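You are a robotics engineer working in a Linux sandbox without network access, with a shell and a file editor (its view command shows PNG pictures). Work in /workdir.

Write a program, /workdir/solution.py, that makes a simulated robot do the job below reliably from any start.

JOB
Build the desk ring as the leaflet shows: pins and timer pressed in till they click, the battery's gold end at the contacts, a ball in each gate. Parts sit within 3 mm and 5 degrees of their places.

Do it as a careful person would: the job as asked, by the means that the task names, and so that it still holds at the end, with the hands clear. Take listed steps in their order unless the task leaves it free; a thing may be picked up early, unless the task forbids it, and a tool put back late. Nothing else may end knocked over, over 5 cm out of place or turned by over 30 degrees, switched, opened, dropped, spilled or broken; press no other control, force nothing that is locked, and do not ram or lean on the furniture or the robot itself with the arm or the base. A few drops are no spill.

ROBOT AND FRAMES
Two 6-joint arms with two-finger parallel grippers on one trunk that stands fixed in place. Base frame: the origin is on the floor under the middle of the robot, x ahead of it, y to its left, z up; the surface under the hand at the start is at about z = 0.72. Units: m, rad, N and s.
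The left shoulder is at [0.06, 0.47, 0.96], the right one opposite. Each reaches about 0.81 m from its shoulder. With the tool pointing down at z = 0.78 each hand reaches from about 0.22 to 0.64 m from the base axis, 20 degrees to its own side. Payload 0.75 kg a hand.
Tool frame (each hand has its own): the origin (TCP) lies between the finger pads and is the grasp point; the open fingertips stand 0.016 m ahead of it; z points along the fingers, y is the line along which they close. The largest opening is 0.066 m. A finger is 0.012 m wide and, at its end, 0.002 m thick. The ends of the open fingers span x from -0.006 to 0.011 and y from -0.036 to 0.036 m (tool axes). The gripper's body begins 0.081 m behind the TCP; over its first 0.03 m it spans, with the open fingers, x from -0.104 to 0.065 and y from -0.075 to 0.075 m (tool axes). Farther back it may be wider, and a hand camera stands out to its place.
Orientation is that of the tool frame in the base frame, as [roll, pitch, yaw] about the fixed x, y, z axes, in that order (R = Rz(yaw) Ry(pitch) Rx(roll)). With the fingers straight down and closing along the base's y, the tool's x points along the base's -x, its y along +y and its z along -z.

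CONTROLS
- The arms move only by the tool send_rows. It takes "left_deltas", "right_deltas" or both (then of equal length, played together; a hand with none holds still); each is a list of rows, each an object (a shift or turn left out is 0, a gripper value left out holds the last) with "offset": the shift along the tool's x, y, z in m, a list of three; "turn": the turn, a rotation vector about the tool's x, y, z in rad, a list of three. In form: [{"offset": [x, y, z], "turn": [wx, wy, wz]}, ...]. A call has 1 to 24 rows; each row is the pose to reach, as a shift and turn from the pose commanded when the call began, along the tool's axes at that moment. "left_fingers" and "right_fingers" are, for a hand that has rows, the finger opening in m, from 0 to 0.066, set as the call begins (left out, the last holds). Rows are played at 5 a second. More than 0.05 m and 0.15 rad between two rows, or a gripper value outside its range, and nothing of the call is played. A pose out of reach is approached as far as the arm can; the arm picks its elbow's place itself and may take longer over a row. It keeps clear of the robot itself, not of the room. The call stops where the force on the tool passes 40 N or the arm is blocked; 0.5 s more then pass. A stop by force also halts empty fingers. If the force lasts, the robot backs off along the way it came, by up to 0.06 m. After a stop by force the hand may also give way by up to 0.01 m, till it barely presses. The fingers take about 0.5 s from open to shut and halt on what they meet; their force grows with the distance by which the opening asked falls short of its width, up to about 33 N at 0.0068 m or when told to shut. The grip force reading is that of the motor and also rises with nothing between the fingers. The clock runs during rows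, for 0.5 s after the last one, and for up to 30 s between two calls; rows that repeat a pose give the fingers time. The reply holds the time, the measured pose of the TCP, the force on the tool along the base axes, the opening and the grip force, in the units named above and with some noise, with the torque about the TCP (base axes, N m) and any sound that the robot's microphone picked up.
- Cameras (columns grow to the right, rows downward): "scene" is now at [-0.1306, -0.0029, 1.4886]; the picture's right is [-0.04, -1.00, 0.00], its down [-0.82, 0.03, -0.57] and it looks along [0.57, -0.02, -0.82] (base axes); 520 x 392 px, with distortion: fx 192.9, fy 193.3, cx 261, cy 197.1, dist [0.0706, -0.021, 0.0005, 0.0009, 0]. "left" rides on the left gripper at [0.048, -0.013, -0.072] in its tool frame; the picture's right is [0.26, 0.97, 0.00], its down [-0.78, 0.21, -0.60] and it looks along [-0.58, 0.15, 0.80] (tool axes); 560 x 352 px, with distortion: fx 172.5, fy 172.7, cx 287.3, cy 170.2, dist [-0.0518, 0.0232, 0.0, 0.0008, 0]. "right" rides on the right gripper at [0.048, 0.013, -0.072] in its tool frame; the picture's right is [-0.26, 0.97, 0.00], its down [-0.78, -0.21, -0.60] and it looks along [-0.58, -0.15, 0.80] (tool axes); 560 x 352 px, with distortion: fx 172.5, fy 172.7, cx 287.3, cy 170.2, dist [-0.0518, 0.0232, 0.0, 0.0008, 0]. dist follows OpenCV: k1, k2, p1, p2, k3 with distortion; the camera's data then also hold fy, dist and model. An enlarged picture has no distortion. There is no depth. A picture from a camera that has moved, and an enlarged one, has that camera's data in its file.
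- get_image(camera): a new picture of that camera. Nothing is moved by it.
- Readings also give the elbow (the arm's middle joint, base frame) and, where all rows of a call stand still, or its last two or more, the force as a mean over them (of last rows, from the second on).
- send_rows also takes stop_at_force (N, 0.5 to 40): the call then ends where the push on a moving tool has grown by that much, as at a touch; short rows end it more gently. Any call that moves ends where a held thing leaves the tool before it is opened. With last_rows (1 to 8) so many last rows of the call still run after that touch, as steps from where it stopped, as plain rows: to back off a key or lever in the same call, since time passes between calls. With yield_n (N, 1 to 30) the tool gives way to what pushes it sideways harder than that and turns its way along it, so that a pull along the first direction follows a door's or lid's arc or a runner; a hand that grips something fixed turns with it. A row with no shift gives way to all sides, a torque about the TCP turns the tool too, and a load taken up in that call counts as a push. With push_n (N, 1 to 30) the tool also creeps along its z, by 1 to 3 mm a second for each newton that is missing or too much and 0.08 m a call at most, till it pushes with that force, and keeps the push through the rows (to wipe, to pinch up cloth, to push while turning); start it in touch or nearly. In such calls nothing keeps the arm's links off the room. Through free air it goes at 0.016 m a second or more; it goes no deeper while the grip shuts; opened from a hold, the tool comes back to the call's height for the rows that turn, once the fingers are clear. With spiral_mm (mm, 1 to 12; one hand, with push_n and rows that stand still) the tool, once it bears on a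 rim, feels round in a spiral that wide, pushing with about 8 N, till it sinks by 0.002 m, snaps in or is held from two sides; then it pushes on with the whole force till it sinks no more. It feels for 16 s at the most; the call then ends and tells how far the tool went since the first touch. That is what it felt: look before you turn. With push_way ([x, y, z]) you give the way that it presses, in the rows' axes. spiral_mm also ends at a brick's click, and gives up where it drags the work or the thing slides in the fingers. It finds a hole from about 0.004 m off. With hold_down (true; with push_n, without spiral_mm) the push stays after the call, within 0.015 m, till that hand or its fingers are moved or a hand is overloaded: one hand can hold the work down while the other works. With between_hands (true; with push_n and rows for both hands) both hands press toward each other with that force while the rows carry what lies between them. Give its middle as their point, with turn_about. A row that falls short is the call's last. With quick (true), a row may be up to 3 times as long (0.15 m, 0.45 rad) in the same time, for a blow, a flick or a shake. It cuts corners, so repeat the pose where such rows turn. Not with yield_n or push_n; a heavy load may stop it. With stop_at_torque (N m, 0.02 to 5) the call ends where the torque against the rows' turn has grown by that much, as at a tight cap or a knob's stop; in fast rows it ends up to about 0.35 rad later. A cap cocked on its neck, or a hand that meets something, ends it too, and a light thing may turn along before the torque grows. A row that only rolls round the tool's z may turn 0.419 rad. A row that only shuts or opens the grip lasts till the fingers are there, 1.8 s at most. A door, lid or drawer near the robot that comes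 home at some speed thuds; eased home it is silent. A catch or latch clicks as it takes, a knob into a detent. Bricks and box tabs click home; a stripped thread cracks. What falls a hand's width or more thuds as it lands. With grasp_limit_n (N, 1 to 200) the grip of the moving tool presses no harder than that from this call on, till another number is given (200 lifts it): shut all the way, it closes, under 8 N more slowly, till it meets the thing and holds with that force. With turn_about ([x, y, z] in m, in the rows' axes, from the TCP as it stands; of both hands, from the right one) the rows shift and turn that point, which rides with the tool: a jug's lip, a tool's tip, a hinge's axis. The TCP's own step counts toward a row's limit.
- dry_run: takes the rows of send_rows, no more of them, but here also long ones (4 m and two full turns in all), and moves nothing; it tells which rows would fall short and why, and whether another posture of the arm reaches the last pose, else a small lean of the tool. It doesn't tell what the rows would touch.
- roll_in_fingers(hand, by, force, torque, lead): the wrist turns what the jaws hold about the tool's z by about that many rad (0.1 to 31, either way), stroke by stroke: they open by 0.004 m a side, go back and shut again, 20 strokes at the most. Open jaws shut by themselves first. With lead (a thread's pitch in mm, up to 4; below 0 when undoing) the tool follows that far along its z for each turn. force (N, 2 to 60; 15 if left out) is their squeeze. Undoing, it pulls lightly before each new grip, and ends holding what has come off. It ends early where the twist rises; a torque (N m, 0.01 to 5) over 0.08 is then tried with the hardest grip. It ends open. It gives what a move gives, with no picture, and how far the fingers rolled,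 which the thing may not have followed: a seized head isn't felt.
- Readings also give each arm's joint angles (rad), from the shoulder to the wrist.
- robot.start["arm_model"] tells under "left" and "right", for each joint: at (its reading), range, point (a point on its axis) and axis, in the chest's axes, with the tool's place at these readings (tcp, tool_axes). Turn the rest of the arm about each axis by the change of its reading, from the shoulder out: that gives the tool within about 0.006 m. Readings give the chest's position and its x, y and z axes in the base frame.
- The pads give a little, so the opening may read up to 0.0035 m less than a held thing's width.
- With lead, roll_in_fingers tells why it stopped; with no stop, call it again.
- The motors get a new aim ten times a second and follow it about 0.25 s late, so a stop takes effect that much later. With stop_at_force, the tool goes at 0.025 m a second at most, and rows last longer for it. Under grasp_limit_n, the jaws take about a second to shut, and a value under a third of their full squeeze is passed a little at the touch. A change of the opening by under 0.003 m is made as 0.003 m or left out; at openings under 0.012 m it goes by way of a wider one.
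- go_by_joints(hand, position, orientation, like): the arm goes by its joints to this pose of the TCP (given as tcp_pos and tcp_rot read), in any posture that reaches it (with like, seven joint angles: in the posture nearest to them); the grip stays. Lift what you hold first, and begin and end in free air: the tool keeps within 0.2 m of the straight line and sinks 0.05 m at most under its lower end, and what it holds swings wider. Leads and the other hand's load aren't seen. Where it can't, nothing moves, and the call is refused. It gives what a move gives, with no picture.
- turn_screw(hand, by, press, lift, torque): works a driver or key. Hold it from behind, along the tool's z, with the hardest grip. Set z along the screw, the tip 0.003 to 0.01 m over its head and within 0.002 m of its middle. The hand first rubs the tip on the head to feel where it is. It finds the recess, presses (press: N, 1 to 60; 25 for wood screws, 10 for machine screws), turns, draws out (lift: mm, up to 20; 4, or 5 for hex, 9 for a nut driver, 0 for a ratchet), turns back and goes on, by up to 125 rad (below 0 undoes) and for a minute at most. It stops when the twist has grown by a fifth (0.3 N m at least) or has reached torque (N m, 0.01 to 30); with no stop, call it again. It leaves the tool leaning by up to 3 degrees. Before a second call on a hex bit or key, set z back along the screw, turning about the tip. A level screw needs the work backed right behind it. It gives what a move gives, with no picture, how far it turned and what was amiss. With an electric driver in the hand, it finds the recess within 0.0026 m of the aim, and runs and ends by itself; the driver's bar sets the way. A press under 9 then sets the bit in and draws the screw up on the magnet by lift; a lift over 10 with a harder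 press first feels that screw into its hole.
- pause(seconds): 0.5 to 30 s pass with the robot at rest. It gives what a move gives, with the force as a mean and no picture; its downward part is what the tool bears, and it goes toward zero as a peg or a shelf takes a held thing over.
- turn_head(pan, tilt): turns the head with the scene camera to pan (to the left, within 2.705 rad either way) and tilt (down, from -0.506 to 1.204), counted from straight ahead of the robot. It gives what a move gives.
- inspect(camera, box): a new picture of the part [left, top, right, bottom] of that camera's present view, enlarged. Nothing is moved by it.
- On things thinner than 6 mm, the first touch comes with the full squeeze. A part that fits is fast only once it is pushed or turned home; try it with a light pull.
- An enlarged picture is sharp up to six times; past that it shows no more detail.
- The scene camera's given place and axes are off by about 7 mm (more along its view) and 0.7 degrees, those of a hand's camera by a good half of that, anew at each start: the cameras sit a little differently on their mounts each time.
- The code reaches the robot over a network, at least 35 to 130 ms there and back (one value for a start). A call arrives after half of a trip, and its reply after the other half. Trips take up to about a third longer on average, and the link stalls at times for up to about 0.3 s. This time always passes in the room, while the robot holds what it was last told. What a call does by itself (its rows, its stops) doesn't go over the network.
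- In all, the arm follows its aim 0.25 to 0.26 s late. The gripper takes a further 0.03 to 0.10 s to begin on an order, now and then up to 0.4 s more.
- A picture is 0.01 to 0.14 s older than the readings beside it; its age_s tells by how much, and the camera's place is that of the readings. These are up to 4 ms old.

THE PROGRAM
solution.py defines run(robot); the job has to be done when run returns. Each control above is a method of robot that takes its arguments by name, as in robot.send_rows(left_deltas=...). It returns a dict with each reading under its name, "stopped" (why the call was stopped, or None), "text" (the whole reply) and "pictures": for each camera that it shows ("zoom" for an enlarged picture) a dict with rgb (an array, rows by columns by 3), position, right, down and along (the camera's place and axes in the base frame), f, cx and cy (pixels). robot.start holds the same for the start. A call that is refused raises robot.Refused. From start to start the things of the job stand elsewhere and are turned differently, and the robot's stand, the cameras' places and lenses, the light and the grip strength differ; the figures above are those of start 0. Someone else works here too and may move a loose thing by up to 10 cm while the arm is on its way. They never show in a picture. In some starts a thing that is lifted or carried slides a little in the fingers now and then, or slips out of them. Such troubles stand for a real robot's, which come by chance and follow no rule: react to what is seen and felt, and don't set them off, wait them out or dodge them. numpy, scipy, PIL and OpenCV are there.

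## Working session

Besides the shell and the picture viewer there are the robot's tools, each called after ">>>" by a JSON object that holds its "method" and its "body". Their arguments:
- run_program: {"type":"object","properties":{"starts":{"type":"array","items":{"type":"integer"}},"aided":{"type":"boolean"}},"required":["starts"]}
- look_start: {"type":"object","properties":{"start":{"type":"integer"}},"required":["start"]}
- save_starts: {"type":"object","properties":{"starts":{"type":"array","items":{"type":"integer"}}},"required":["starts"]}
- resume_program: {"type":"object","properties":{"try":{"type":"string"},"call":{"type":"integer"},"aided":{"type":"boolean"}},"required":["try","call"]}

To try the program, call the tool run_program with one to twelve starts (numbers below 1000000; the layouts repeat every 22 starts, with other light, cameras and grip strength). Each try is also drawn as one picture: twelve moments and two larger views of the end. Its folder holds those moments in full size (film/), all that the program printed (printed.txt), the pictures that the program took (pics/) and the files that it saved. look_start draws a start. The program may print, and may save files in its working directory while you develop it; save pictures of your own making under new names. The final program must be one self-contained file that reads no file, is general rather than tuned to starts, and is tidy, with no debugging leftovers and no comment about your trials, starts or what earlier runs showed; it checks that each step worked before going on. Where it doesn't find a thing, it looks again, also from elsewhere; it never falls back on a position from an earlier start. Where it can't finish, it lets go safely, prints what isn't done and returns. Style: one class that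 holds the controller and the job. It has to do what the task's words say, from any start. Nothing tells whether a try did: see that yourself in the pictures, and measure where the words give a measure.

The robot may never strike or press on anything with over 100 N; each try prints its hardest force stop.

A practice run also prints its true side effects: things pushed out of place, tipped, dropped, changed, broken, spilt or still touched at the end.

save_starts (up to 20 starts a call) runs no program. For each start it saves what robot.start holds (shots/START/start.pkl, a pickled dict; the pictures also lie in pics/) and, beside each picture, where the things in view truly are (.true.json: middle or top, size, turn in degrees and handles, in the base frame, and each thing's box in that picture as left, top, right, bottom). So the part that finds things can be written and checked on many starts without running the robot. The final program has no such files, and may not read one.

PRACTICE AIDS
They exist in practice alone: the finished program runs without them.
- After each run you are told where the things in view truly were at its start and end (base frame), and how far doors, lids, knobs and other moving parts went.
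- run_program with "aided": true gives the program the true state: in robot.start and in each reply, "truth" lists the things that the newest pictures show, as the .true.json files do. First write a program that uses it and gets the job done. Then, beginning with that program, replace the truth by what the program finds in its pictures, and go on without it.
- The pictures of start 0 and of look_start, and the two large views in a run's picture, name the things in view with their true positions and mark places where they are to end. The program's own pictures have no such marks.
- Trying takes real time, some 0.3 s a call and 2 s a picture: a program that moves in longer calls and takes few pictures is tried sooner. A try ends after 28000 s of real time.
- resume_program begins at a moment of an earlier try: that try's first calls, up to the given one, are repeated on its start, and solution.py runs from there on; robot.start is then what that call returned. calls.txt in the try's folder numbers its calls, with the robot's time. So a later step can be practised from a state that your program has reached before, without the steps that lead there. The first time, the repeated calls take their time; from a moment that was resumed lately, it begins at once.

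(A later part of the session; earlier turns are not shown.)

```bash
cd /workdir && cat src/g_plan.py && cat src/c_parts.py
```

```text
# ---------------------------------------------------------------- room to move

MAP_CORNER, MAP_SIZE = np.array([0.0, -0.75]), np.array([1000, 1500])
FINGER_ROOM = ((7 * MM, 5, 0.0), (5 * MM, 3, 0.8), (3.3 * MM, 2, 2.5), (2.5 * MM, 1, 6.0))
STOP_COST, FAIR_COST = 2.0, 15.0
SKEWS = [shift(0, 0, 0.0125) @ about('z', twist) @ about('x', tilt) @ shift(0, 0, -0.0125)
         for twist, tilt in itertools.product((0, -0.24, 0.24), (0, -0.17, 0.17))]
HAND_BODY = skin_of(make_shape([box(-30, 28, -75, 75, -115, -81, ''), box(34, 62, -26, 26, -95, -67, ''),
                                box(-108, -28, -24, 24, -135, -78, ''), box(-42, 42, -42, 42, -235, -115, '')]), 0.02)
FINGER = np.array([(x * (5 + back * (0.2 if x > 0 else 0.36)), start + slope * back, 16 - back)
                   for back in (0, 2, 4, 7, 10, 13, 17, 21, 26, 32, 39, 47, 56, 67)
                   for x in (-1, -0.33, 0.33, 1) for start, slope in ((0, 0.1), (1.9, 0.45))]) * MM


def table_map(edge, right, left):
    """Heights of the bare table and the robot's stand; where the table's extent isn't known, they lie lower."""
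    x, y = MAP_CORNER[:, None, None] + np.indices(MAP_SIZE) * MM
    heights = np.where((x > edge) & (y > right) & (y < left), TABLE, TABLE - 5 * MM)
    heights[x < 0.19] = 0.835
    heights[(x < 0.16) & (np.abs(np.abs(y) - 0.47) < 0.1)] = 1.0
    return heights.astype(np.float32)


def cells(points):
    index = np.clip(((points[..., :2] - MAP_CORNER) / MM + 0.5).astype(np.int32), 0, MAP_SIZE - 1)
    return index[..., 0], index[..., 1]


def ground_of(heights, things):
    """Height maps of the table with these things on it, their outlines widened by 0 to 12 mm."""
    heights = heights.copy()
    for thing in things:
        points = apply(thing.pose, thing.kind.skin)
        np.maximum.at(heights, cells(points), points[:, 2].astype(np.float32))
    ground = {0: cv2.morphologyEx(heights, cv2.MORPH_CLOSE, np.ones((3, 3)))}
    for margin in (1, 2, 3, 5):
        ground[margin] = cv2.dilate(ground[0], disc(margin))
    ground[12] = cv2.dilate(ground[5], np.ones((13, 13)))
    return ground


def headroom(heights, poses, points):
    """For each pose, how far the lowest of the points is above the map."""
    world = points @ np.swapaxes(poses[:, :3, :3], 1, 2) + poses[:, None, :3, 3]
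    return (world[..., 2] - heights[cells(world)]).min(1, initial=np.inf)


def fingers_at(openings):
    one = FINGER + np.multiply.outer(openings, (0, 0.5, 0))[..., None, :]
    return np.concatenate([one, one * (1, -1, 1)], -2)


def rate_grips(arm, grips, widths, ground):
    """How awkward each grip pose is (infinite where it can't be taken), and how wide to open for it."""
    costs, openings = np.full(len(grips), np.inf), np.zeros(len(grips))
    live = np.flatnonzero((grips[:, 2, 2] < -0.5) & (np.abs(grips[:, 2, 1]) < 0.6))
    low, high = (joints_for(arm, shift(0, 0, rise) @ grips[live]) for rise in (0, 0.06))
    slack = np.minimum(leeway(low), leeway(high))
    keep = (slack > 0) & (np.abs(high - low).max(1) < 0.7)
    live, slack, low = live[keep], slack[keep], low[keep]
    base = (3 * np.arccos(-grips[live, 2, 2].clip(-1, 1)) ** 2 + 8 * grips[live, 2, 1] ** 2
            + 0.6 * np.maximum(-grips[live, 2, 0], 0) + 12 * np.maximum(0.25 - slack, 0) ** 2 * 4 + 0.15 * low[:, 3] ** 2)
    outward = unit((grips[live, :3, 3] - arm.shoulder) * (1, 1, 0)) - UP
    for spare, extra in ((4 * MM, 4), (9 * MM, 2)):
        base += extra * (leeway(joints_for(arm, shift(spare * outward) @ grips[live])) < 0)
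    for pose in arm.mishaps:
        near = np.linalg.norm(grips[live, :2, 3] - pose[:2, 3], axis=1) < 0.06
        base += 2 * near * np.exp(4 * (np.einsum('kij,ij->k', grips[live, :3, :3], pose[:3, :3]) - 3))
    for start in range(0, len(live), 3000):
        chunk, cost = live[start:start + 3000], base[start:start + 3000]
        room = headroom(ground[12], grips[chunk], HAND_BODY)
        chunk, cost = chunk[room > 0.006], (cost + 100 * np.maximum(0.02 - room, 0))[room > 0.006]
        for gap, margin, extra in FINGER_ROOM:
            opening = np.minimum(widths[chunk] + 2 * gap, 0.0655)
            room = headroom(ground[margin], grips[chunk], fingers_at(opening))
            fits = room > 1.2 * MM
            costs[chunk[fits]] = (cost + extra + 500 * np.maximum(3.5 * MM - room, 0))[fits]
            openings[chunk[fits]] = opening[fits]
            chunk, cost = chunk[~fits], cost[~fits]
    return costs, openings


def grip_table(arms, kind, poses, ground, skew=SKEWS[0]):
    """For each pose of a part, each arm and each grip: the least cost, with the opening and the turn that give it."""
    grips = np.array(poses)[:, None, None] @ kind.turns[:, None] @ (kind.grips.poses @ skew)
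    widths = np.broadcast_to(kind.grips.widths, grips.shape[:3]).ravel()
    rated = np.array([rate_grips(arm, grips.reshape(-1, 4, 4), widths, ground) for arm in arms])
    costs, openings = np.moveaxis(rated.reshape(len(arms), 2, *grips.shape[:3]), (1, 2, 3), (0, 2, 1))
    turns = costs.argmin(0)
    return Record(costs=costs.min(0) + kind.grips.costs / 2, turns=turns,
                  openings=np.take_along_axis(openings, turns[None], 0)[0])


def resting_places(arms, kind, rests, ground):
    """Poses in which a part can be set down: level, clear of other things, and handy for both arms or for one."""
    places = lattice(0.21, 0.54, 0, step=0.015) + (0.44, 0, 0)
    support = cv2.erode(ground[0], disc(6))
    places[:, 2] = support[cells(places)]
    places = places[np.abs(places[:, 2:] - (TABLE, BOARD_TOP, TRAY_TOP)).min(1) < MM]
    reach = np.array([np.linalg.norm(places[:, :2] - arm.shoulder[:2], axis=1) for arm in arms])
    wishes = [(reach.max(0), 3), (reach[0] + 2 * np.maximum(reach[1] - 0.62, 0), 2),
              (reach[1] + 2 * np.maximum(reach[0] - 0.62, 0), 2), *[(np.abs(r - 0.42), 1) for r in reach]]
    poses = []
    for rest, yaw in itertools.product(rests, np.arange(1 if kind.name == 'ball' else 24) * np.pi / 12):
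        lying = about('z', yaw) @ rest
        outline = apply(lying, thinned(kind.footing, 150))
        spots = cells(places[:, None] + outline)
        clear = ((ground[12][spots].max(1) < places[:, 2] + MM) & (support[spots].min(1) > places[:, 2] - MM))
        for rank, count in wishes:
            for _ in range(count if len(rests) == 1 else 1):
                if clear.any():
                    place = places[np.where(clear, rank, np.inf).argmin()]
                    poses.append(shift(place) @ lying)
                    clear &= np.linalg.norm(places - place, axis=1) > 0.028
    return poses


def next_leg(arms, parts, grounds, goals, stops, ground):
    """Who takes which part how, and where to, on the cheapest way to the hardest goal that is fairly within reach.

    grounds holds the ground without each part; stops gives poses in which a part may be set down and taken anew.
    A part that no hand can take squarely is taken a little askew, to be set down nearer."""
    kind, legs = parts[0].kind, []
    for skews, detour in ((SKEWS[:1], 0), (SKEWS[1:], 20)):
        sources = [(part, skew, grip_table(arms, kind, [part.pose], under, skew))
                   for part, under in zip(parts, grounds) for skew in skews]
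        taking = np.concatenate([table.costs + 12 * np.linalg.norm(turn_of(skew)) for _, skew, table in sources])
        if taking.min() < np.inf:
            break
    placing, between, stopping = grip_table(arms, kind, goals, ground).costs + kind.grips.costs / 2, [], None
    for goal in np.argsort(-placing.min((1, 2))):
        onward, heads = placing[goal] + detour, np.full(placing.shape[1:], -1)
        if max(taking.min(), onward.min()) == np.inf:
            continue
        if (taking + onward).min() > taking.min() + placing[goal].min() + STOP_COST:
            between = between or stops()
            if between and stopping is None:
                stopping = grip_table(arms, kind, between, ground).costs
            for _ in range(2 if between else 0):
                via = stopping + (stopping + np.minimum(onward, placing[goal])).min((1, 2), keepdims=True) + STOP_COST
                better = via.min(0) < onward
                onward[better], heads[better] = via.min(0)[better], via.argmin(0)[better]
        p, a, g = np.unravel_index((taking + onward).argmin(), taking.shape)
        if np.isfinite(taking[p, a, g] + onward[a, g]):
            part, skew, table = sources[p]
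            legs.append(Record(part=part, arm=arms[a], turn=kind.turns[table.turns[0, a, g]], hold=kind.grips.poses[g],
                               skew=skew, width=kind.grips.widths[g], opening=table.openings[0, a, g],
                               cost=taking[p, a, g] + onward[a, g], to=goals[goal] if heads[a, g] < 0 else between[heads[a, g]]))
            if legs[-1].cost < FAIR_COST:
                break
    return min(legs, key=lambda leg: leg.cost, default=None)


# ---------------------------------------------------------------- the kit

TABLE, BOARD_TOP, TRAY_TOP = 0.72, 0.734, 0.74
HALF_TURN = about('z', np.pi)


def finger_pair(opening, margin=0.0, root=-90):
    """Both fingers in the grip frame; with a margin they are drawn that much too large."""
    m = margin
    side = [(5 + m, 16 + m), (15.3 + m, -35.9), (22.3 + m, -44), (23 + m, -62), (17, -66), (17, -90), (-22, -90),
            (-29.1 - m, -51.6), (-5 - m, 16 + m)]
    if root > -90:
        side = [side[0], (5 + 0.1985 * (16 - root), root), (-5 - 0.357 * (16 - root), root), side[-1]]
    faces = [[(x, opening / 2 + start + slope * (16 - z), z) for x, z in side]
             for start, slope in ((-0.1 - m, 0.101), (1.8 + m, 0.45))]
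    return [loft(np.array(faces) * (1, sign, 1), 'black') for sign in (1, -1)]


def track_section():
    channel = [(9 * np.cos(a), 28.85 - 9 * np.sin(a)) for a in np.linspace(0, np.pi, 9)]
    return [(-18, 0), (18, 0), (18, 23.7), (11.9, 28.85), *channel, (-11.9, 28.85), (-18, 23.7)]


def tenons(colour):
    tenon = loft([[(26.8, -5 + b, z), (37 - b, -8.35 + 1.3 * b, z), (37 - b, 8.35 - 1.3 * b, z), (26.8, 5 - b, z)]
                  for z, b in ((0, 0), (8, 0), (10.8, 1.8))], colour)
    return [tenon, moved(tenon, HALF_TURN)]


def gate_solids():
    pad = box(-6.8, 6.8, 18, 20.9, 11.3, 22.2, 'black')
    body = loft([[(x, y, z) for y, z in track_section()] for x in (-26.8, 26.8)], 'orange')
    return [body, pad, moved(pad, HALF_TURN)] + tenons('orange')


def coil_solids():
    level = shift(0, 0, 28.7) @ about('y', np.pi / 2)
    end = [moved(lathe([(17.8, 17.8), (17.8, 26.6)], 'black'), level), moved(decal(circle(8.7, 26.62), 'black'), level)]
    winding = moved(lathe([(16, -17.8), (16, 17.8)], 'copper'), level)
    return [box(-26.8, 26.8, -18, 18, 0, 13.4, 'black'), winding] + end + [moved(s, HALF_TURN) for s in end] + tenons('black')


def curve_solids(colour):
    body = loft([[((70 + y) * np.sin(a), (70 + y) * np.cos(a) - 70, z) for y, z in track_section()]
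                 for a in np.linspace(-44.75, 44.75, 15) * DEG], colour)
    eye = [(10.7 * np.cos(a), 34 + 10.7 * np.sin(a)) for a in np.linspace(-0.57, np.pi + 0.57, 15)]
    lug = loft([[(x, y, z) for x, y in [(9, 17), *eye, (-9, 17)]] for z in (0, 7.4)], colour)
    return [body, lug, decal(circle(4.2, 7.42, 0, 34), colour)]


def timer_solids():
    blades = [box(-9, end, y - 0.4, y + 0.4, 0, 7.5, 'steel') for end, y in ((9.3, 8.85), (1.1, -9.2))]
    return [box(-22.8, 22.8, -17.8, 17.8, 7.5, 22.6, 'purple'), decal(rectangle(-18.2, 18.2, -4.1, 8.8, 22.65), 'black'),
            decal(rectangle(-19.5, 19.5, 11.9, 15.9, 22.65), 'white')] + blades


def battery_solids():
    seven = (-17.5, 6.6), (-17.5, 5.4), (-14.2, 5.4), (-15.9, 2.6), (-16.5, -0.3), (-14.9, -0.3), (-14.4, 2.6), (-12.7, 5.4), (-12.7, 6.6)
    four = (-6.4, 6.6), (-9.5, 2.1), (-9.5, 1.1), (-6.4, 1.1), (-6.4, -0.3), (-4.9, -0.3), (-4.9, 6.6)
    volt = (-0.8, 6.6), (1.7, -0.3), (3.3, -0.3), (5.7, 6.6), (4.3, 6.6), (2.5, 1), (0.7, 6.6)
    return ([box(-23.9, 11.3, -12.8, 12.8, 0, 17.3, 'blue'), box(11.3, 23.9, -12.8, 12.8, 0, 17.3, 'gold')]
            + [decal([(x, y, 18) for x, y in sign], 'white') for sign in (seven, four, volt)])


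def pin_solids():
    return [lathe([(2.2, 0), (3.85, 2.3), (3.85, 17.3), (7.95, 17.3), (7.95, 31.7), (7, 32.8)], 'black')]


def ball_solids():
    return [lathe([(8.03 * np.sin(a), -8.03 * np.cos(a)) for a in np.linspace(0.1, np.pi - 0.1, 12)], 'steel')]


TRAY_PINS = [(x, 24.8) for x in (-89.6, -41.6, 6.4, 54.4)]
TRAY_BALLS = [(x, -27.6) for x in (-64.5, -17)]


def tray_solids():
    holes = [decal(circle(4.3, 20.02, x, y), 'black') for x, y in TRAY_PINS + TRAY_BALLS]
    return [box(-115, 115, -50, 50, 0, 20, 'yellow'), decal(rectangle(65, 85, -35, -15, 20.02), 'black')] + holes


def board_solids():
    solids = [box(-122, 122, -122, 122, -14, 0, 'wood')]
    for k, colour in enumerate(('black', 'orange') * 2):
        solids += [moved(solid, about('z', k * np.pi / 2))
                   for solid in (box(-11, 11, 91, 103, 0, 6, colour), decal(circle(4, 0.02, 100.5, 100.5), 'black'))]
    solids += [box(-18, 18, 14, 49.5, 0, 9.8, 'slate'), decal(rectangle(-15.1, 15.1, 45.8, 49.4, 9.85), 'white'),
               decal(rectangle(-10, 10, 39.1, 41.6, 9.85), 'black'), decal(rectangle(-9.8, 2.1, 21.1, 23.7, 9.85), 'black')]
    walls = ((0, 0), (0, 7.7), (1.15, 7.7), (4, 6.4), (4, 0))
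    solids += [loft([rectangle(-28.7 + i, 28.7 - i, -51.6 + i, -16.2 - i, z) for i, z in walls], 'black', caps=False)]
    return solids + [box(28.7, 37.8, y, y + 7.8, 0, 6.6, 'gold') for y in (-44.7, -30.9)]


def leaflet_solids():
    panels = [decal(rectangle(-93, -6, *span, 0.02), 'white') for span in ((-204, -102), (-102, 51), (51, 204))]
    return [moved(solid, about('y', 120 * DEG) @ about('x', np.pi)) for solid in [box(-297, 0, -210, 210, -4, 0, 'white')] + panels]


def resting_poses(shape, centre):
    """The ways in which a shape can lie on a level top, the one with the broadest footing first."""
    hull, footing = ConvexHull(shape.corners), {}
    for triangle, plane in zip(shape.corners[hull.simplices], hull.equations):
        sides = np.cross(np.roll(triangle, -1, 0) - triangle, centre - triangle) @ plane[:3]
        area, stable = footing.get(key := tuple(np.round(plane[:3], 2) + 0.0), (0, False))
        footing[key] = area + abs(sides.sum()), stable or sides.min() * sides.max() >= -1e-14
    rests = []
    for normal, (area, stable) in sorted(footing.items(), key=lambda item: -item[1][0]):
        if stable and area > 2e-4 and all(rest[2, :3] @ normal > -0.9 for rest in rests):
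            rests.append(frame(turn_between(unit(np.array(normal) + (0, 1e-9, 0)), -UP)))
    return rests


def grips_of(skin, pinches, reach, signs):
    """All grips round the pinches (point, closing axis, width, cost) in which only the pads meet the part."""
    poses, widths, costs = [], [], []
    for point, axis, width, cost in pinches:
        for y, angle in itertools.product(np.outer(signs, axis), np.arange(48) * np.pi / 24):
            z = turn(y * angle) @ unit(np.cross(y, np.cross(y, UP + 1e-9)))
            pose = frame(np.c_[np.cross(y, z), y, z], (np.array(point) - (16 - reach) * z) * MM)
            px, py, pz = apply(inverse(pose), skin).T / MM
            back, aside = 16 - pz, np.abs(py) - width / 2
            if not ((back > -1) & (px < 6.5 + 0.2 * back) & (px > -6.5 - 0.36 * back) & (aside > 0.9 + 0.1 * back)
                    & (aside < 8 + 0.45 * back) | (back > 70) & (np.abs(py) < 75) & (np.abs(px) < 40)).any():
                poses.append(pose), widths.append(width * MM), costs.append(cost)
    return Record(poses=np.array(poses), widths=np.array(widths), costs=np.array(costs))


def make_kind(name, colour, solids, seats=(), pinches=(), turns=(np.eye(4),), centre=None, rests=None, reach=3.5,
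              entry=(), release=0.0, nests=(), waits=()):
    """A kind of part.

    seats: its places on the board; nests: its places in the tray; waits: where on the board it can wait beside a seat;
    turns: the turns that leave it looking the same; entry: the points (mm from the seat) by which it goes in;
    release: how far above the seat it is let go."""
    shape = make_shape(solids, {'pin': 0.9, 'ball': 0.7}.get(name, 1.5 if pinches else 2.5))
    centre = shape.middle if centre is None else np.array(centre) * MM
    rests = [np.eye(4)] + [r for r in resting_poses(shape, centre) if r[2, 2] < 0.99] if rests is None else rests
    skin, footing = skin_of(shape, 1.5 * MM), skin_of(shape, 3 * MM)
    rests = [shift(np.r_[-apply(r, shape.middle)[:2], -apply(r, footing)[:, 2].min()]) @ r for r in rests]
    return Record(name=name, colour=colour, solids=solids, shape=shape, skin=skin, footing=footing, centre=centre,
                  rests=rests, seats=seats, nests=nests, waits=waits, turns=np.array(turns), entry=np.array(entry) * MM,
                  release=release, grips=grips_of(skin, pinches, reach, (1, -1) if len(turns) == 1 else (1,)) if pinches else None)


def make_kit():
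    """The kinds of things: board, tray, leaflet, and the parts in the order of the leaflet's steps."""
    x, y = (1, 0, 0), (0, 1, 0)
    both_ways = np.eye(4), HALF_TURN
    sides = [about('z', k * np.pi / 2) @ shift(0, 0.097, 0) for k in range(4)]
    corners = [about('z', (k - 0.5) * np.pi / 2) @ shift(0, 0.027 * np.sqrt(2) + 0.07, 0) for k in range(4)]
    round_coil = [((along, 0, 28.7), (0, np.cos(a), np.sin(a)), width, 0.4 + abs(along) / 25 + 2 * abs(a))
                  for along, width in ((0, 32), (-22, 35.6), (22, 35.6)) for a in np.arange(-2, 3) * 17 * DEG]
    coil_ends = [((0, 13 * np.sin(a), 28.7 + 13 * np.cos(a)), x, 53.3, 1.0) for a in np.arange(8) * 45 * DEG]
    along_curve = [((70 * np.sin(a), 70 * np.cos(a) - 70, 17.5), (np.sin(a), np.cos(a), 0), 36.3, 4 * a * a)
                   for a in np.arange(-4, 5) * 9 * DEG]
    ball_turns = [about('z', a * DEG) @ about('y', b * DEG) @ about('x', c * DEG)
                  for a in np.arange(48) * 7.5 for b in (-45, *range(-30, 31, 10)) for c in (-12, 0, 12)]
    parts = [
        make_kind('coil block', 'copper', coil_solids(), sides[::2], turns=both_ways, centre=(0, 0, 22), entry=[(0, 0, 9)],
                  pinches=round_coil + coil_ends + [((0, 0, 10), y, 36, 0)]),
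        make_kind('gate block', 'orange', gate_solids(), sides[1::2], turns=both_ways, centre=(0, 0, 12), entry=[(0, 0, 9)],
                  pinches=[((0, 0, 17.5), y, 41.8, 0), ((0, 0, 17), x, 53.6, 0.6),
                           ((-19, 0, 18), y, 36, 1.2), ((19, 0, 18), y, 36, 1.2)]),
        *[make_kind(f'{colour} curve', colour, curve_solids(colour), corners[k::2], along_curve, centre=(0, -5, 12),
                    entry=[(0, 7, 47), (0, 7, 17), (0, 3.5, 15.5), (0, 0.7, 14.5)], waits=corners @ shift(0, 0.022, 0))
          for k, colour in enumerate(('grey', 'green'))],
        make_kind('pin', 'black', pin_solids(), [c @ shift(0, 0.034, -0.0099) for c in corners],
                  [((0, 0, 24.5), y, 15.6, 0), ((0, 0, 28.5), y, 15.6, 0.3), ((0, 0, 16.35), UP, 32.7, 2), ((0, 0, 7), y, 7.7, 4)],
                  about('z', np.arange(24) * np.pi / 12), (0, 0, 22), [about('y', np.pi / 2), about('y', np.pi)], reach=4,
                  entry=[(0, 0, 20)], release=8 * MM, nests=[shift(np.array([*hole, 2.7]) * MM) for hole in TRAY_PINS]),
        make_kind('timer', 'purple', timer_solids(), [shift(0, 0.0316, 0.0023)], centre=(0, 0, 15), entry=[(0, 0, 11)],
                  pinches=[((0, 0, 16), y, 36, 0), ((0, 0, 16), x, 46, 0.1)],
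                  nests=shift(0.075, -0.025, 0.012) @ about('z', np.arange(4) * np.pi / 2)),
        make_kind('battery', 'blue', battery_solids(), [shift(0, -0.0339, 0)], entry=[(0, 0, 11)],
                  pinches=[((0, 0, z), axis, width, 0.1 * (z - 9)) for axis, width in ((y, 26), (x, 48)) for z in (9, 14.5)],
                  release=1.5 * MM),
        make_kind('ball', 'steel', ball_solids(), [s @ shift(0, 0, 0.0279) for s in sides[1::2]], [((0, 0, 0), y, 16, 0)],
                  ball_turns, rests=[np.eye(4)], reach=3, entry=[(0, 0, 14)], release=2 * MM)]
    straight = parts[-1].grips.poses[:, 2, 2] < -0.999
    parts[-1].grips = Record(**{key: values[straight][:1] for key, values in vars(parts[-1].grips).items()})
    handles = [((0, 31.8, 7.5), x, 36, 0.2), ((0, 31.8, 7.5), y, 35.5, 0.2), ((0, -33.9, 6.5), y, 35.4, 0)]
    board = make_kind('board', 'wood', board_solids(), pinches=handles, centre=(0, 0, 0), rests=[np.eye(4)], reach=2.5)
    tray = make_kind('tray', 'yellow', tray_solids(), rests=[np.eye(4)])
    return board, tray, make_kind('leaflet', 'white', leaflet_solids(), rests=[np.eye(4)]), parts
```

```bash
cd /workdir && sed -n 280,332p src/i_job.py && cat src/h_control.py
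```

```text
        part.pose, part.examined = pose, False
        self.let_go(arm, opening)
        self.check_put(arm, part)

    def insert(self, arm, seat, way):
        """Lead the held part into a seat; if it comes to bear on the rim, feel for the way in."""
        name, release = arm.holding.kind.name, arm.holding.kind.release
        *entry, goal = [seat @ shift(point) @ way @ arm.hold for point in (*arm.holding.kind.entry, release * UP)]

        def held_up():
            return (self.grip(arm) - goal)[2, 3] > (3 if name == 'battery' else 2) * MM and not self.clicked

        self.approach(arm, *entry, step=0.01)
        self.line(arm, goal, step=0.003, push=-SEATING_PUSH[name] * UP if name in SEATING_PUSH else None)
        if name != 'ball' and held_up():
            self.send(arm, [arm.aim] * 2, push_n=17 if name == 'timer' else 10, spiral_mm=4,
                      push_way=(-self.grip(arm)[2, :3]).tolist())
            if name == 'pin' and held_up():
                raise RuntimeError('the pin has not found its hole')

    def pin_in_hole(self, arm, pose):
        """Before a pin is let go, see that it stands in its hole; gives its pose."""
        board = self.measure_fixture(self.board, self.measure_hold(arm, pose[:3, 3]))
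        seen = self.board.pose @ inverse(board) @ self.grip(arm) @ inverse(arm.hold)
        if self.seat_at(arm.holding.kind, seen, 0.008) is None:
            raise RuntimeError('the pin has not found its hole')
        return seen

    def seat_at(self, kind, pose, above=0.0):
        """The open seat on which a part in this pose sits, or over which it stands by no more than this."""
        for number in self.open_seats(kind):
            off = inverse(self.board.pose @ kind.seats[number]) @ pose
            middle = apply(off, kind.shape.middle) - kind.shape.middle
            middle[2] -= np.clip(middle[2], 0, above)
            angle = np.arccos(((np.einsum('ij,kij->k', off[:3, :3], kind.turns[:, :3, :3]).max() - 1) / 2).clip(-1, 1))
            if (np.array([np.linalg.norm(middle), angle]) < SEAT_PLAY.get(kind.name, (2 * MM, 3.5 * DEG))).all():
                return number
        return None

    def check_put(self, arm, part):
        """See where a part has come to lie, and whether that is a seat."""
        views, part.examined = self.measure_part(arm, part, 0.01, 0.55 if part.kind.name in PRESSED else 0.8), True
        if self.fixture_under(part.pose) is self.board:
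            seen = part.pose
            board = self.measure_fixture(self.board, views)
            part.pose = self.board.pose @ inverse(board) @ seen
            part.seat = self.seat_at(part.kind, part.pose, 0.01 * (part.kind.name in PRESSED))
            if part.seat is not None and (self.clicked or part.kind.name not in PRESSED):
                self.mark_home(part)
        else:
            self.measure_neighbours(part, views)

    def mark_home(self, part):


HOVER, SLID_OFF = 0.06, 6 * MM
MOST_STEPS, MOST_TROUBLES = 40, 11
PRESSED = 'pin', 'timer'
SEATING_PUSH = {'coil block': 5, 'gate block': 5, 'grey curve': 5, 'green curve': 5, 'pin': 2, 'timer': 12}
TROUBLES = RuntimeError, ValueError, IndexError, cv2.error
SEAT_PLAY = {'pin': (4.5 * MM, 0.25), 'battery': (3 * MM, 4 * DEG), 'ball': (2.5 * MM, np.inf)}
CALIBRATION_VIEWS = ((-0.1, 0.12, 0.16, 0.8, 0.15), (-0.02, 0.16, 0.13, 1.7, 0.3), (-0.12, 0.03, 0.13, -0.1, 0.2),
                     (-0.08, 0.1, 0.14, 3.2, -0.25), (-0.06, 0.08, 0.12, 1.0, 0.3), (-0.1, 0.1, 0.13, 0.3, 0.1))


class DeskRing:
    """The controller of both arms and the job."""

    def __init__(self, robot):
        self.robot, self.reply, self.clicked = robot, robot.start, False
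        self.arms = [Record(name=name, sign=sign, shoulder=np.array([0.06, -0.47 * sign, 0.96]), error=np.zeros(9),
                            aim=None, in_step=False, camera=None, camera_known=False, calibrated=False, parked=False,
                            holding=None, hold=None, square_hold=None, sure=True, origin=None, tries=0, mishaps=[])
                     for name, sign in (('right', 1), ('left', -1))]
        *fixtures, self.kinds = make_kit()
        self.board, self.tray, self.leaflet = (Record(kind=kind, pose=None, seat=None) for kind in fixtures)
        self.parts, self.assembly, self.troubles = [], self.board.kind.shape, 0
        self.head_error = self.edge = self.table = self.last = None

    # ------------------------------------------------------------ the robot

    def call(self, control, **arguments):
        try:
            reply = getattr(self.robot, control)(**arguments)
        except self.robot.Refused as refusal:
            raise RuntimeError(f'{control} was refused: {refusal}') from refusal
        self.reply = {**self.reply, **reply}
        self.clicked |= 'snap' in reply['text'] or 'click' in reply['text']
        return reply

    def read_tool(self, arm):
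        turned = Rotation.from_euler('xyz', self.reply[arm.name + '_tcp_rot']).as_matrix()
        return frame(turned, self.reply[arm.name + '_tcp_pos'])

    def joints(self, arm):
        return joints_at(arm, self.read_tool(arm))

    def grip(self, arm):
        return grip_at(arm, self.joints(arm))

    def opening(self, arm):
        return self.reply[arm.name + '_gripper_width']

    def swing(self, arm, joints):
        """Go by the joints; after that the arm's aim is known again."""
        tool = tool_at(arm, joints)
        self.call('go_by_joints', hand=arm.name, position=tool[:3, 3].tolist(),
                  orientation=Rotation.from_matrix(tool[:3, :3]).as_euler('xyz').tolist(),
                  like=np.insert(joints, 2, 0).tolist())
        arm.aim, arm.in_step = joints, True

    def send(self, arm, aims, fingers=None, **options):
        """Play joint aims as rows, with more rows between those that are far apart. Tells why it was stopped."""
        queue = []
        for before, aim in zip([arm.aim] + aims, aims):
            tools = tool_at(arm, np.linspace(before, aim, 7))
            steps = np.linalg.norm([difference(*pair).reshape(2, 3) for pair in zip(tools, tools[1:])], axis=2).max(0)
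            count = int(max(*6 * steps / (0.045, 0.14), np.abs(aim - before).max() / 0.14)) + 1
            queue += list(np.linspace(before, aim, count + 1)[1:])
        while queue:
            batch, queue = queue[:24], queue[24:]
            rows = inverse(tool_at(arm, arm.aim)) @ tool_at(arm, np.array(batch))
            order = {arm.name + '_deltas': [{'offset': row[:3, 3].tolist(), 'turn': turn_of(row).tolist()} for row in rows]}
            if fingers is not None:
                order[arm.name + '_fingers'], fingers = float(np.clip(fingers, 0, 0.066)), None
            stopped = self.call('send_rows', **order, **options)['stopped']
            arm.aim, arm.parked = batch[-1], False
            if stopped or options:
                arm.aim, arm.in_step = self.joints(arm) - friction_lag(self.joints(arm), 0), False
            if options and not stopped:
                self.swing(arm, arm.aim)
            if stopped:
                return stopped
        return None

    def follow(self, arm, path, push=None, fingers=None):
        """Take the joints along a path, aiming past their friction; push is a force to end with."""
        path = np.array([self.joints(arm), *path])
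        ways = np.clip(np.gradient(path, axis=0) * len(path) / 0.002, -1, 1)
        aims = [joints - friction_lag(joints, way) for joints, way in zip(path, ways)]
        if push is not None:
            pushed = pushing(arm, path[-1], push)
            aims += [(aims[-1] + pushed) / 2, pushed]
        stopped = self.send(arm, aims + aims[-1:], fingers)
        if stopped and push is None:
            raise RuntimeError(f'the {arm.name} arm was {stopped}')

    def line(self, arm, *goals, step=0.02, **options):
        """Move the grip straight from pose to pose, by steps of this length."""
        path = []
        for start, goal in zip((self.grip(arm), *goals), goals):
            way = difference(goal, start)
            count = int(max(np.linalg.norm(way[:3]) / step, np.linalg.norm(way[3:]) / 0.1)) + 1
            path += [joints_for(arm, displaced(start, way * k / count)) for k in range(1, count + 1)]
        self.follow(arm, path, **options)

    def set_fingers(self, arm, opening):
        """Open or shut the fingers with the arm at ease; a stop halts them, so they are told once more."""
        for _ in range(2):
            at_ease = self.joints(arm) - friction_lag(self.joints(arm), 0)
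            if opening and np.abs(arm.aim - at_ease).max() > 0.03:
                self.send(arm, list(np.linspace(arm.aim, at_ease, 5)[1:]))
            if not self.send(arm, [at_ease] * 4, opening):
                return

    def bear_down(self, arm, goal):
        """Push straight down toward a grip pose, harder and harder, till there is a click or the hand slides off."""
        for force in range(4, 33, 4):
            off = (self.grip(arm) - goal)[:3, 3]
            if self.clicked or self.reply[arm.name + '_contact_force'][2] > 32 or np.linalg.norm(off[:2]) > SLID_OFF:
                return
            if self.send(arm, [pushing(arm, joints_for(arm, shift(off * (-0.7, -0.7, 0.5)) @ goal), -force * UP)] * 3):
                return

    def travel(self, arm, goal, fingers=None):
        """Go to a grip pose by the joints, with the shoulder raised enough to pass over everything."""
        for other in self.arms:
            if other is not arm:
                self.park(other)
        if self.grip(arm)[2, 3] < TABLE + 0.07:
            self.line(arm, drawn_back(self.grip(arm), HOVER))
        start, end = self.joints(arm), joints_for(arm, goal)
        body = [HAND_BODY, *fingers_at(np.array([0.02, 0.066]))]
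        if arm.holding:
            body.append(apply(inverse(arm.hold), arm.holding.kind.footing))
        heights, shares = self.ground()[12], np.linspace(0, 1, 41)
        for lift in (0, 0.06, 0.12, 0.2, 0.3, 0.45, 0.7):
            path = start + np.outer(shares, end - start)
            path[:, 1] -= np.interp(shares, (0, 0.2, 0.8, 1), (0, lift, lift, 0))
            room = headroom(heights, grip_at(arm, path), np.vstack(body))
            if (room > np.interp(shares, (0, 0.2, 0.8, 1), (room[0], 0.03, 0.03, room[-1])).clip(None, 0.03) - 0.008).all():
                break
        self.follow(arm, path[[8, 32, 40]], fingers=fingers)
        aside = np.linalg.norm((self.grip(arm) - goal)[:2, 3])
        if aside > 3.5 * MM or np.abs(self.joints(arm) - end).max() > 0.025 or not arm.in_step:
            self.swing(arm, end - friction_lag(end, 0))

    def park(self, arm):
        """Take a hand out of the other's way and out of the head's view."""
        if not arm.parked:
            goal = pointing((0.3, -0.6 * arm.sign, 1.03), 0)
            arm.parked = True
            if self.table is None:
                self.swing(arm, joints_for(arm, goal))
            else:
                self.travel(arm, goal)
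            arm.parked = True

    # ------------------------------------------------------------ cameras

    def look(self, arm, around=None, radius=0.0):
        """A picture from a hand, enlarged round a point if one is given."""
        if around is None:
            picture = self.call('get_image', camera=arm.name)['pictures'][arm.name]
        else:
            wide = make_view(self.robot.start['pictures'][arm.name], self.grip(arm) @ arm.camera)
            at = pixels_of(wide, around + radius * np.r_[np.eye(3), -np.eye(3)])
            half = min(max((np.ptp(at, axis=0) / wide.size).max() / 2, 1 / 9), 0.5) * wide.size
            middle = np.clip((at.min(0) + at.max(0)) / 2, half, wide.size - half)
            part = [int(v) for v in np.r_[middle - half, middle + half]]
            picture = self.call('inspect', camera=arm.name, box=part)['pictures']['zoom']
        grip = self.grip(arm)
        fingers = make_shape(finger_pair(self.opening(arm) / MM, 1), 100)
        return make_view(picture, grip @ arm.camera, [(fingers, grip)])

    def calibrate_camera(self, arm):
        """Find where the camera sits on the hand from the outline of the open fingers."""
        picture = self.call('get_image', camera=arm.name)['pictures'][arm.name]
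        told = inverse(self.read_tool(arm) @ PAD_OFFSET) @ told_pose(picture)
        tips = make_shape(finger_pair(self.opening(arm) / MM, root=-34), 0.7)
        keep = tips.points[:, 2] > -0.03
        tips = Record(**{**vars(tips), 'points': tips.points[keep], 'tangents': tips.tangents[keep],
                         'sharp': tips.sharp[keep] & False, 'normals': [n[keep] for n in tips.normals]})
        arm.camera = told
        views = [make_view(picture, told), self.look(arm, apply(self.grip(arm), (0, 0, 0.005)), 0.045)]
        views[1].pose, views[1].hiding = told, []
        start = search(views[0], tips, [np.eye(4)], lattice(0.013, 0.011, 0.014, step=MM))[0]
        found = fit(views, tips, start, [0.005] * 3 + [0.4 * DEG] * 3, (6, 4, 3, 3, 2, 2, 1.5, 1, 1, 1))
        arm.camera = inverse(found.pose) @ told
        arm.camera_known = found.quality > 0.85

    def calibrate_arm(self, arm):
        """Find how far the joints are off their readings, by looking at the board from several postures."""
        shape, middle, sightings, arm.error = self.assembly, shift(self.assembly.middle), [], np.zeros(9)
        if arm.camera is None:
            self.calibrate_camera(arm)

        def misfit(error):
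            misses = [root @ difference(grip_at(arm, joints, error) @ seen @ middle, self.board.pose @ middle) / 3
                      for joints, seen, root in sightings]
            return np.r_[np.ravel(misses), error / (0.025, 0.004, 0.004, 0.04, 0.03, 0.06, 0.016, 0.016, 0.003)]

        for ahead, aside, height, bearing, lean in CALIBRATION_VIEWS:
            goal = pointing(self.board.pose[:3, 3] + (ahead, -arm.sign * aside, height), arm.sign * bearing, lean)
            while leeway(joints_for(arm, goal)) < 0:
                goal = shift(0.02 * (arm.shoulder - goal[:3, 3]) * (1, 1, 0)) @ goal
            self.travel(arm, goal, fingers=0.066)
            if not arm.camera_known:
                self.calibrate_camera(arm)
            view, = behind([self.look(arm)], self.things(self.board, self.leaflet))
            reach = 0.012 if sightings else 0.055
            starts = search(view, shape, self.board.pose @ about('z', np.arange(-3, 4) * 2 * DEG), lattice(reach, reach, 0, step=3 * MM))
            found = max((fit([view], shape, start, [0.02] * 3 + [0.08] * 3, (8, 6, 4, 4, 3, 2, 1.5, 1, 1))
                         for start in starts[:2]), key=lambda found: found.quality)
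            if arm.camera_known and found.quality > 0.55:
                root = np.linalg.cholesky(found.knowledge).T
                sightings.append((self.joints(arm), inverse(self.grip(arm)) @ found.pose, root))
                arm.error = least_squares(misfit, arm.error, x_scale=0.01, loss='soft_l1').x
            if len(sightings) >= 4 and np.abs(misfit(arm.error)).mean() < 2:
                return
        arm.error = np.zeros(9)
        raise RuntimeError(f'the {arm.name} hand does not see the board well')
```

```bash
cd /workdir && cat src/d_view.py && cat src/a_geom.py
```

```text
# ---------------------------------------------------------------- pictures

def told_pose(picture):
    axes = np.array([picture['right'], picture['down'], picture['along']]).T
    return frame(Rotation.from_matrix(axes).as_matrix(), picture['position'])


def make_view(picture, pose, hiding=()):
    """A picture with its camera's pose, and the things (shape, pose) that may hide others in it."""
    rgb = picture['rgb']
    return Record(rgb=rgb, tone=cv2.GaussianBlur(rgb.astype(np.float32), (0, 0), 0.6), pose=pose,
                  size=np.array(rgb.shape[1::-1]), hiding=list(hiding), maps=None, colours=None,
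                  focal=np.array([picture['f'], picture.get('fy', picture['f'])]),
                  centre=np.array([picture['cx'], picture['cy']]) - 0.5,
                  lens=np.array(picture.get('dist', np.zeros(5)), float))


def pixels_of(view, points):
    local = apply(inverse(view.pose), points)
    flat = local[..., :2] / np.maximum(local[..., 2:], 1e-3)
    if view.lens.any():
        k1, k2, p1, p2, _ = view.lens
        x, y = flat[..., 0], flat[..., 1]
        r2 = np.minimum(x * x + y * y, 4.0)
        scale = 1 + k1 * r2 + k2 * r2 ** 2
        flat = np.stack([x * scale + 2 * p1 * x * y + p2 * (r2 + 2 * x * x),
                         y * scale + p1 * (r2 + 2 * y * y) + 2 * p2 * x * y], -1)
    return flat * view.focal + view.centre


def rays_of(view, pixels):
    flat = (np.asarray(pixels, float).reshape(-1, 1, 2) - view.centre) / view.focal
    flat = cv2.undistortPoints(flat, np.eye(3), view.lens)[:, 0]
    return np.c_[flat, np.ones(len(flat))] @ view.pose[:3, :3].T


def on_plane(view, pixels, height):
    rays = rays_of(view, pixels)
    return view.pose[:3, 3] + rays * (height - view.pose[2, 3]) / np.minimum(rays[:, 2:], -1e-3)


def in_picture(view, points, margin=3):
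    pixels = pixels_of(view, points)
    ahead = (points - view.pose[:3, 3]) @ view.pose[:3, 2] > 0.01
    return ahead & ((pixels > margin) & (pixels < view.size - 1 - margin)).all(-1)


def unhidden(view, points):
    """Which of these points none of the other things hides."""
    free = np.ones(len(points), bool)
    rays = points - view.pose[:3, 3]
    for shape, pose in view.hiding:
        middle = apply(pose, shape.middle) - view.pose[:3, 3]
        near = np.flatnonzero(free & (np.linalg.norm(np.cross(unit(rays), middle), axis=1) < shape.radius))
        if len(near):
            free[near] = cast(apply(pose, shape.triangles) - view.pose[:3, 3], rays[near])[0] > 0.997
    return free


def thinned(items, most):
    return items[np.linspace(0, len(items) - 1, min(len(items), most)).astype(int)]


def outline(view, shape, pose, most=450):
    """The edge points of a shape that can be seen: their numbers, and which lie on its contour."""
    eye = apply(inverse(pose), view.pose[:3, 3])
    rays = shape.points - eye
    facing = [np.einsum('ij,ij->i', unit(rays), n) for n in shape.normals]
    contour = (facing[0] < 0) != (facing[1] < 0)
    chosen = np.flatnonzero(contour | shape.sharp & (np.maximum(*facing) < -0.04))
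    chosen = thinned(chosen[in_picture(view, apply(pose, shape.points[chosen]))], 2 * most)
    share = cast(shape.triangles - eye, rays[chosen])[0]
    chosen = chosen[(1 - share) * np.linalg.norm(rays[chosen], axis=1) < 0.5 * MM]
    chosen = thinned(chosen[unhidden(view, apply(pose, shape.points[chosen]))], most)
    return chosen, contour[chosen]


def project_edges(view, shape, pose, chosen):
    """Where these edge points lie in the picture, and the way across each edge."""
    at = pixels_of(view, apply(pose, shape.points[chosen]))
    along = unit(pixels_of(view, apply(pose, shape.points[chosen] + 1e-4 * shape.tangents[chosen])) - at)
    return at, np.c_[-along[:, 1], along[:, 0]]


def match_edges(view, at, across, width):
    """The offset to the likeliest colour step beside each point, and how much it counts."""
    reach = int(2.5 * width + 2)
    offsets = np.arange(-reach - 2, reach + 2.1, 0.5)
    profile = 0
    for side in (-1.5, 0, 1.5):
        base = at + side * np.c_[across[:, 1], -across[:, 0]]
        grid = (base[:, None] + across[:, None] * offsets[:, None]).astype(np.float32)
        profile = profile + cv2.remap(view.tone, grid, None, cv2.INTER_LINEAR, borderMode=cv2.BORDER_REPLICATE) / 3
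    step = np.linalg.norm(profile[:, 4:] - profile[:, :-4], axis=2)
    before, here, after = step[:, :-2], step[:, 1:-1], step[:, 2:]
    peak = (here > before) & (here >= after)
    offsets = offsets[3:-3] + peak * 0.25 * (before - after) / np.minimum(before - 2 * here + after, -1e-6)
    strength = np.maximum(peak * here * 10 / np.sqrt(profile[:, 3:-3].mean(2) + 12) - 5, 0)
    strength = strength / (strength + 25)
    best = np.arange(len(at)), (strength * np.exp(-0.5 * (offsets / (1.3 * width)) ** 2)).argmax(1)
    return offsets[best], strength[best]


def fit(views, shape, pose, spread, widths=(6, 4, 2.5, 1.5, 1, 1), prior=None, axes=np.eye(3)):
    """Move a shape till its edges lie on those in the pictures.

    spread tells how far it may be off the prior pose, along and about the given axes. The result has the
    pose, the share of the visible edges that were met, and what the pictures tell of the pose."""
    centred = shift(shape.middle)
    prior = (pose if prior is None else prior) @ centred
    scale = np.kron(np.eye(2), axes) / np.asarray(spread, float)
    belief = scale @ scale.T
    result, seen = Record(pose=pose, quality=0.0, count=0, knowledge=belief), None
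    for number, width in enumerate(widths):
        if number % 2 == 0:
            seen = [outline(view, shape, result.pose)[0] for view in views]
        found = []
        for view, chosen in zip(views, seen):
            if len(chosen) >= 6:
                at, across = project_edges(view, shape, result.pose, chosen)
                offset, weight = match_edges(view, at, across, width)
                found.append((view, shape.points[chosen], at + across * offset[:, None], across, weight))
        for _ in range(2 if found else 0):
            pose = result.pose @ centred
            knowledge, pull, met = belief.copy(), belief @ difference(prior, pose), []
            for view, local, goal, across, weight in found:
                points = apply(result.pose, local)
                at = pixels_of(view, points + 1e-5 * np.eye(4, 3)[:, None])
                miss = np.einsum('ij,ij->i', goal - at[3], across)
                slope = np.einsum('kij,ij->ik', at[:3] - at[3], across) / 1e-5
                slope = np.c_[slope, np.cross(points - pose[:3, 3], slope)]
                trust = weight / (1 + (miss / (0.7 * width)) ** 2) ** 2 / (0.7 + 0.8 * width) ** 2
                knowledge += slope.T @ (slope * trust[:, None])
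                pull += slope.T @ (trust * miss)
                met += list(np.minimum(weight * 2, 1) * np.exp(-0.5 * (miss / 0.9) ** 2))
            result = Record(pose=displaced(pose, np.linalg.solve(knowledge, pull)) @ inverse(centred),
                            quality=np.mean(met), count=len(met), knowledge=knowledge)
    return result


def edges_met(found):
    return found.quality * found.count


def edge_maps(view):
    """For eight directions, how plain an edge across that direction is near each pixel."""
    if view.maps is None:
        dx, dy = (cv2.Sobel(view.tone, cv2.CV_32F, *order) / 4 for order in ((1, 0), (0, 1)))
        xx, xy, yy = ((a * b).sum(2) for a, b in ((dx, dx), (dx, dy), (dy, dy)))
        view.maps = np.zeros((8, *xx.shape), np.float32)
        for plain, angle in zip(view.maps, np.arange(8, dtype=np.float32) * np.pi / 8):
            step = np.sqrt(np.abs(xx * np.cos(angle) ** 2 + xy * np.sin(2 * angle) + yy * np.sin(angle) ** 2))
            plain += cv2.GaussianBlur(cv2.dilate(step / (step + 30), np.ones((3, 3))), (0, 0), 1.2)
        view.maps[:, [0, -1]] = view.maps[:, :, [0, -1]] = 0.2
    return view.maps


def surface(view, shape, pose):
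    """Points spread over what a view shows of a shape, and the colour at each."""
    triangles = apply(pose, shape.triangles) - view.pose[:3, 3]
    at = pixels_of(view, apply(pose, shape.corners))
    rays = rays_of(view, at.min(0) + np.ptp(at, axis=0) * (np.indices((12, 12)).T + 0.5) / 12)
    share, hit = cast(triangles, rays)
    met = np.isfinite(share)
    points = view.pose[:3, 3] + rays[met] * share[met, None]
    seen = unhidden(view, points)
    return points[seen], shape.colours[hit[met][seen]]


def pixel_index(view, points):
    at = np.clip(pixels_of(view, points) + 0.5, 0, view.size - 1).astype(int)
    return at[..., 1], at[..., 0]


def sample(view, maps, layers, points):
    return maps[(layers, *pixel_index(view, points))].mean(-1, dtype=np.float32) if len(layers) else 0.0


def colour_match(view, shape, pose, steps=np.zeros((1, 3))):
    points, colours = surface(view, shape, pose)
    return sample(view, view.colours, [list(COLOURS).index(c) for c in colours], points + steps[:, None])


def search(view, shape, poses, steps):
    """These poses, each moved by the step that best meets the picture's edges and colours; the best first."""
    scores = np.zeros((len(poses), len(steps)))
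    for score, pose in zip(scores, poses):
        chosen = outline(view, shape, pose, 160)[0]
        across = project_edges(view, shape, pose, chosen)[1]
        ways = np.round(np.arctan2(across[:, 1], across[:, 0]) / np.pi * 8).astype(int) % 8
        score += sample(view, edge_maps(view), ways, apply(pose, shape.points[chosen]) + steps[:, None])
        if view.colours is not None:
            score += 0.5 * colour_match(view, shape, pose, steps)
    return (shift(steps[scores.argmax(1)]) @ poses)[np.argsort(-scores.max(1))]


def lattice(*ranges, step):
    """All shifts on a grid within these distances along x, y and z."""
    return np.array(list(itertools.product(*(np.arange(-round(r / step), round(r / step) + 1) * step for r in ranges))))


def turned(pose, point, vector):
    """The pose turned about one of its own points."""
    centre = apply(pose, point)
    return shift(centre) @ frame(turn(vector)) @ shift(-centre) @ pose


def refind(views, shape, guess, reach, twist, lean=0.025, axes=np.eye(3)):
    """Fit a shape that may have slid and turned in the plane of the first two axes; the first view is searched."""
    spread = reach, reach, 1.5 * MM, lean, lean, twist
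    fits = [fit(views, shape, guess, spread, axes=axes)]
    if fits[0].quality < 0.85:
        step = max(2.5 * np.linalg.norm(apply(guess, shape.middle) - views[0].pose[:3, 3]) / views[0].focal[0], reach / 20)
        spins = lattice(0, 0, twist, step=max(step / shape.radius, twist / 8))
        starts = search(views[0], shape, [turned(guess, shape.middle, axes @ spin) for spin in spins],
                        lattice(reach, reach, 0, step=step) @ axes.T)
        fits += [fit(views, shape, start, spread, prior=guess, axes=axes) for start in starts[:2]]
        if shape.radius < 0.02:
            fits += [fit(views, shape, start, spread, (3, 2.5, 1.5, 1, 1), guess, axes) for start in starts]
    return max(fits, key=edges_met)


def refind_tipped(views, kind, guess, reach):
    """Fit a part that may lean on something, or lie higher or lower than was thought; a pin may lean any way."""
    shape, ways = kind.shape, about('z', np.arange(12) * np.pi / 6)[:, :3, 0]
    if kind.name == 'pin':
        guess = shift(apply(guess, kind.centre) - kind.centre)
    leans = (0.25, 0.5, 0.8, 1.2, 1.57) if kind.name == 'pin' else (0.25,)
    poses = [guess] + [turned(guess, kind.centre, lean * way) for lean in leans for way in ways]
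    steps = lattice(reach + 0.006, reach + 0.006, 0, step=MM)
    starts = [start for rise in (-6, 0, 6, 12) for start in search(views[0], shape, shift(0, 0, rise * MM) @ poses, steps)[:3]]
    return max((fit(views, shape, start, [0.01, 0.01, 0.004, 0.15, 0.15, 0.15]) for start in starts), key=edges_met)


def label_up(view, pose):
    """The battery's pose, turned over if the face that is seen tells so: only its top has white print."""
    over = shift(0, 0, 17.6 * MM) @ about('x', np.pi)
    for face in (pose, pose @ over):
        points = apply(face, lattice(0.013, 0.009, 0, step=0.5 * MM) + (-0.006, 0, 0.0176))
        points = points[in_picture(view, points) & unhidden(view, points)]
        if len(points) > 1200 and unit(view.pose[:3, 3] - points[0]) @ face[:3, 2] > 0.5:
            red = view.tone[(*pixels_of(view, points).astype(int).T[::-1], 0)]
            return face if np.percentile(red, 94) > 1.35 * np.median(red) else face @ over
    return pose


def behind(views, things):
    """The same views, with these things hiding what lies behind them."""
    return [Record(**{**vars(view), 'hiding': view.hiding + [(thing.kind.shape, thing.pose) for thing in things]})
            for view in views]
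import itertools
from contextlib import suppress
from types import SimpleNamespace as Record

import cv2
import numpy as np
from scipy.optimize import least_squares
from scipy.spatial import ConvexHull
from scipy.spatial.transform import Rotation

MM = 1e-3
DEG = np.pi / 180
UP = np.array([0.0, 0.0, 1.0])


# ---------------------------------------------------------------- frames

def turn(vector):
    return cv2.Rodrigues(np.asarray(vector, float))[0]


def turn_of(rotation):
    return Rotation.from_matrix(rotation[:3, :3]).as_rotvec()


def frame(rotation, place=(0, 0, 0)):
    pose = np.zeros(np.broadcast_shapes(np.shape(rotation)[:-2], np.shape(place)[:-1]) + (4, 4))
    pose[..., :3, :3], pose[..., :3, 3], pose[..., 3, 3] = rotation, place, 1
    return pose


def shift(*place):
    return frame(np.eye(3), place[0] if len(place) == 1 else place)


def about(axis, angle):
    """The pose (or poses) turned about the x, y or z axis."""
    pose = frame(np.eye(3), np.zeros(np.shape(angle) + (3,)))
    i, j = {'x': (1, 2), 'y': (2, 0), 'z': (0, 1)}[axis]
    pose[..., i, i] = pose[..., j, j] = np.cos(angle)
    pose[..., j, i], pose[..., i, j] = np.sin(angle), -np.sin(angle)
    return pose


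def inverse(pose):
    back = np.swapaxes(pose[..., :3, :3], -1, -2)
    return frame(back, -(back @ pose[..., :3, 3:])[..., 0])


def apply(pose, points):
    return np.asarray(points) @ pose[:3, :3].T + pose[:3, 3]


def unit(v):
    return v / np.maximum(np.linalg.norm(v, axis=-1, keepdims=True), 1e-12)


def difference(pose, origin):
    """Shift and turn from origin to pose, along the axes that both are given in."""
    return np.r_[pose[:3, 3] - origin[:3, 3], turn_of(pose[:3, :3] @ origin[:3, :3].T)]


def displaced(pose, step):
    return frame(turn(step[3:]) @ pose[:3, :3], pose[:3, 3] + step[:3])


def heading(pose):
    return np.arctan2(pose[1, 0], pose[0, 0])


def levelled(pose, height):
    return shift(*pose[:2, 3], height) @ about('z', heading(pose))


def wrap(angle):
    return (angle + np.pi) % (2 * np.pi) - np.pi


def turn_between(a, b):
    axis = np.cross(a, b)
    return turn(unit(axis) * np.arctan2(np.linalg.norm(axis), a @ b))
```

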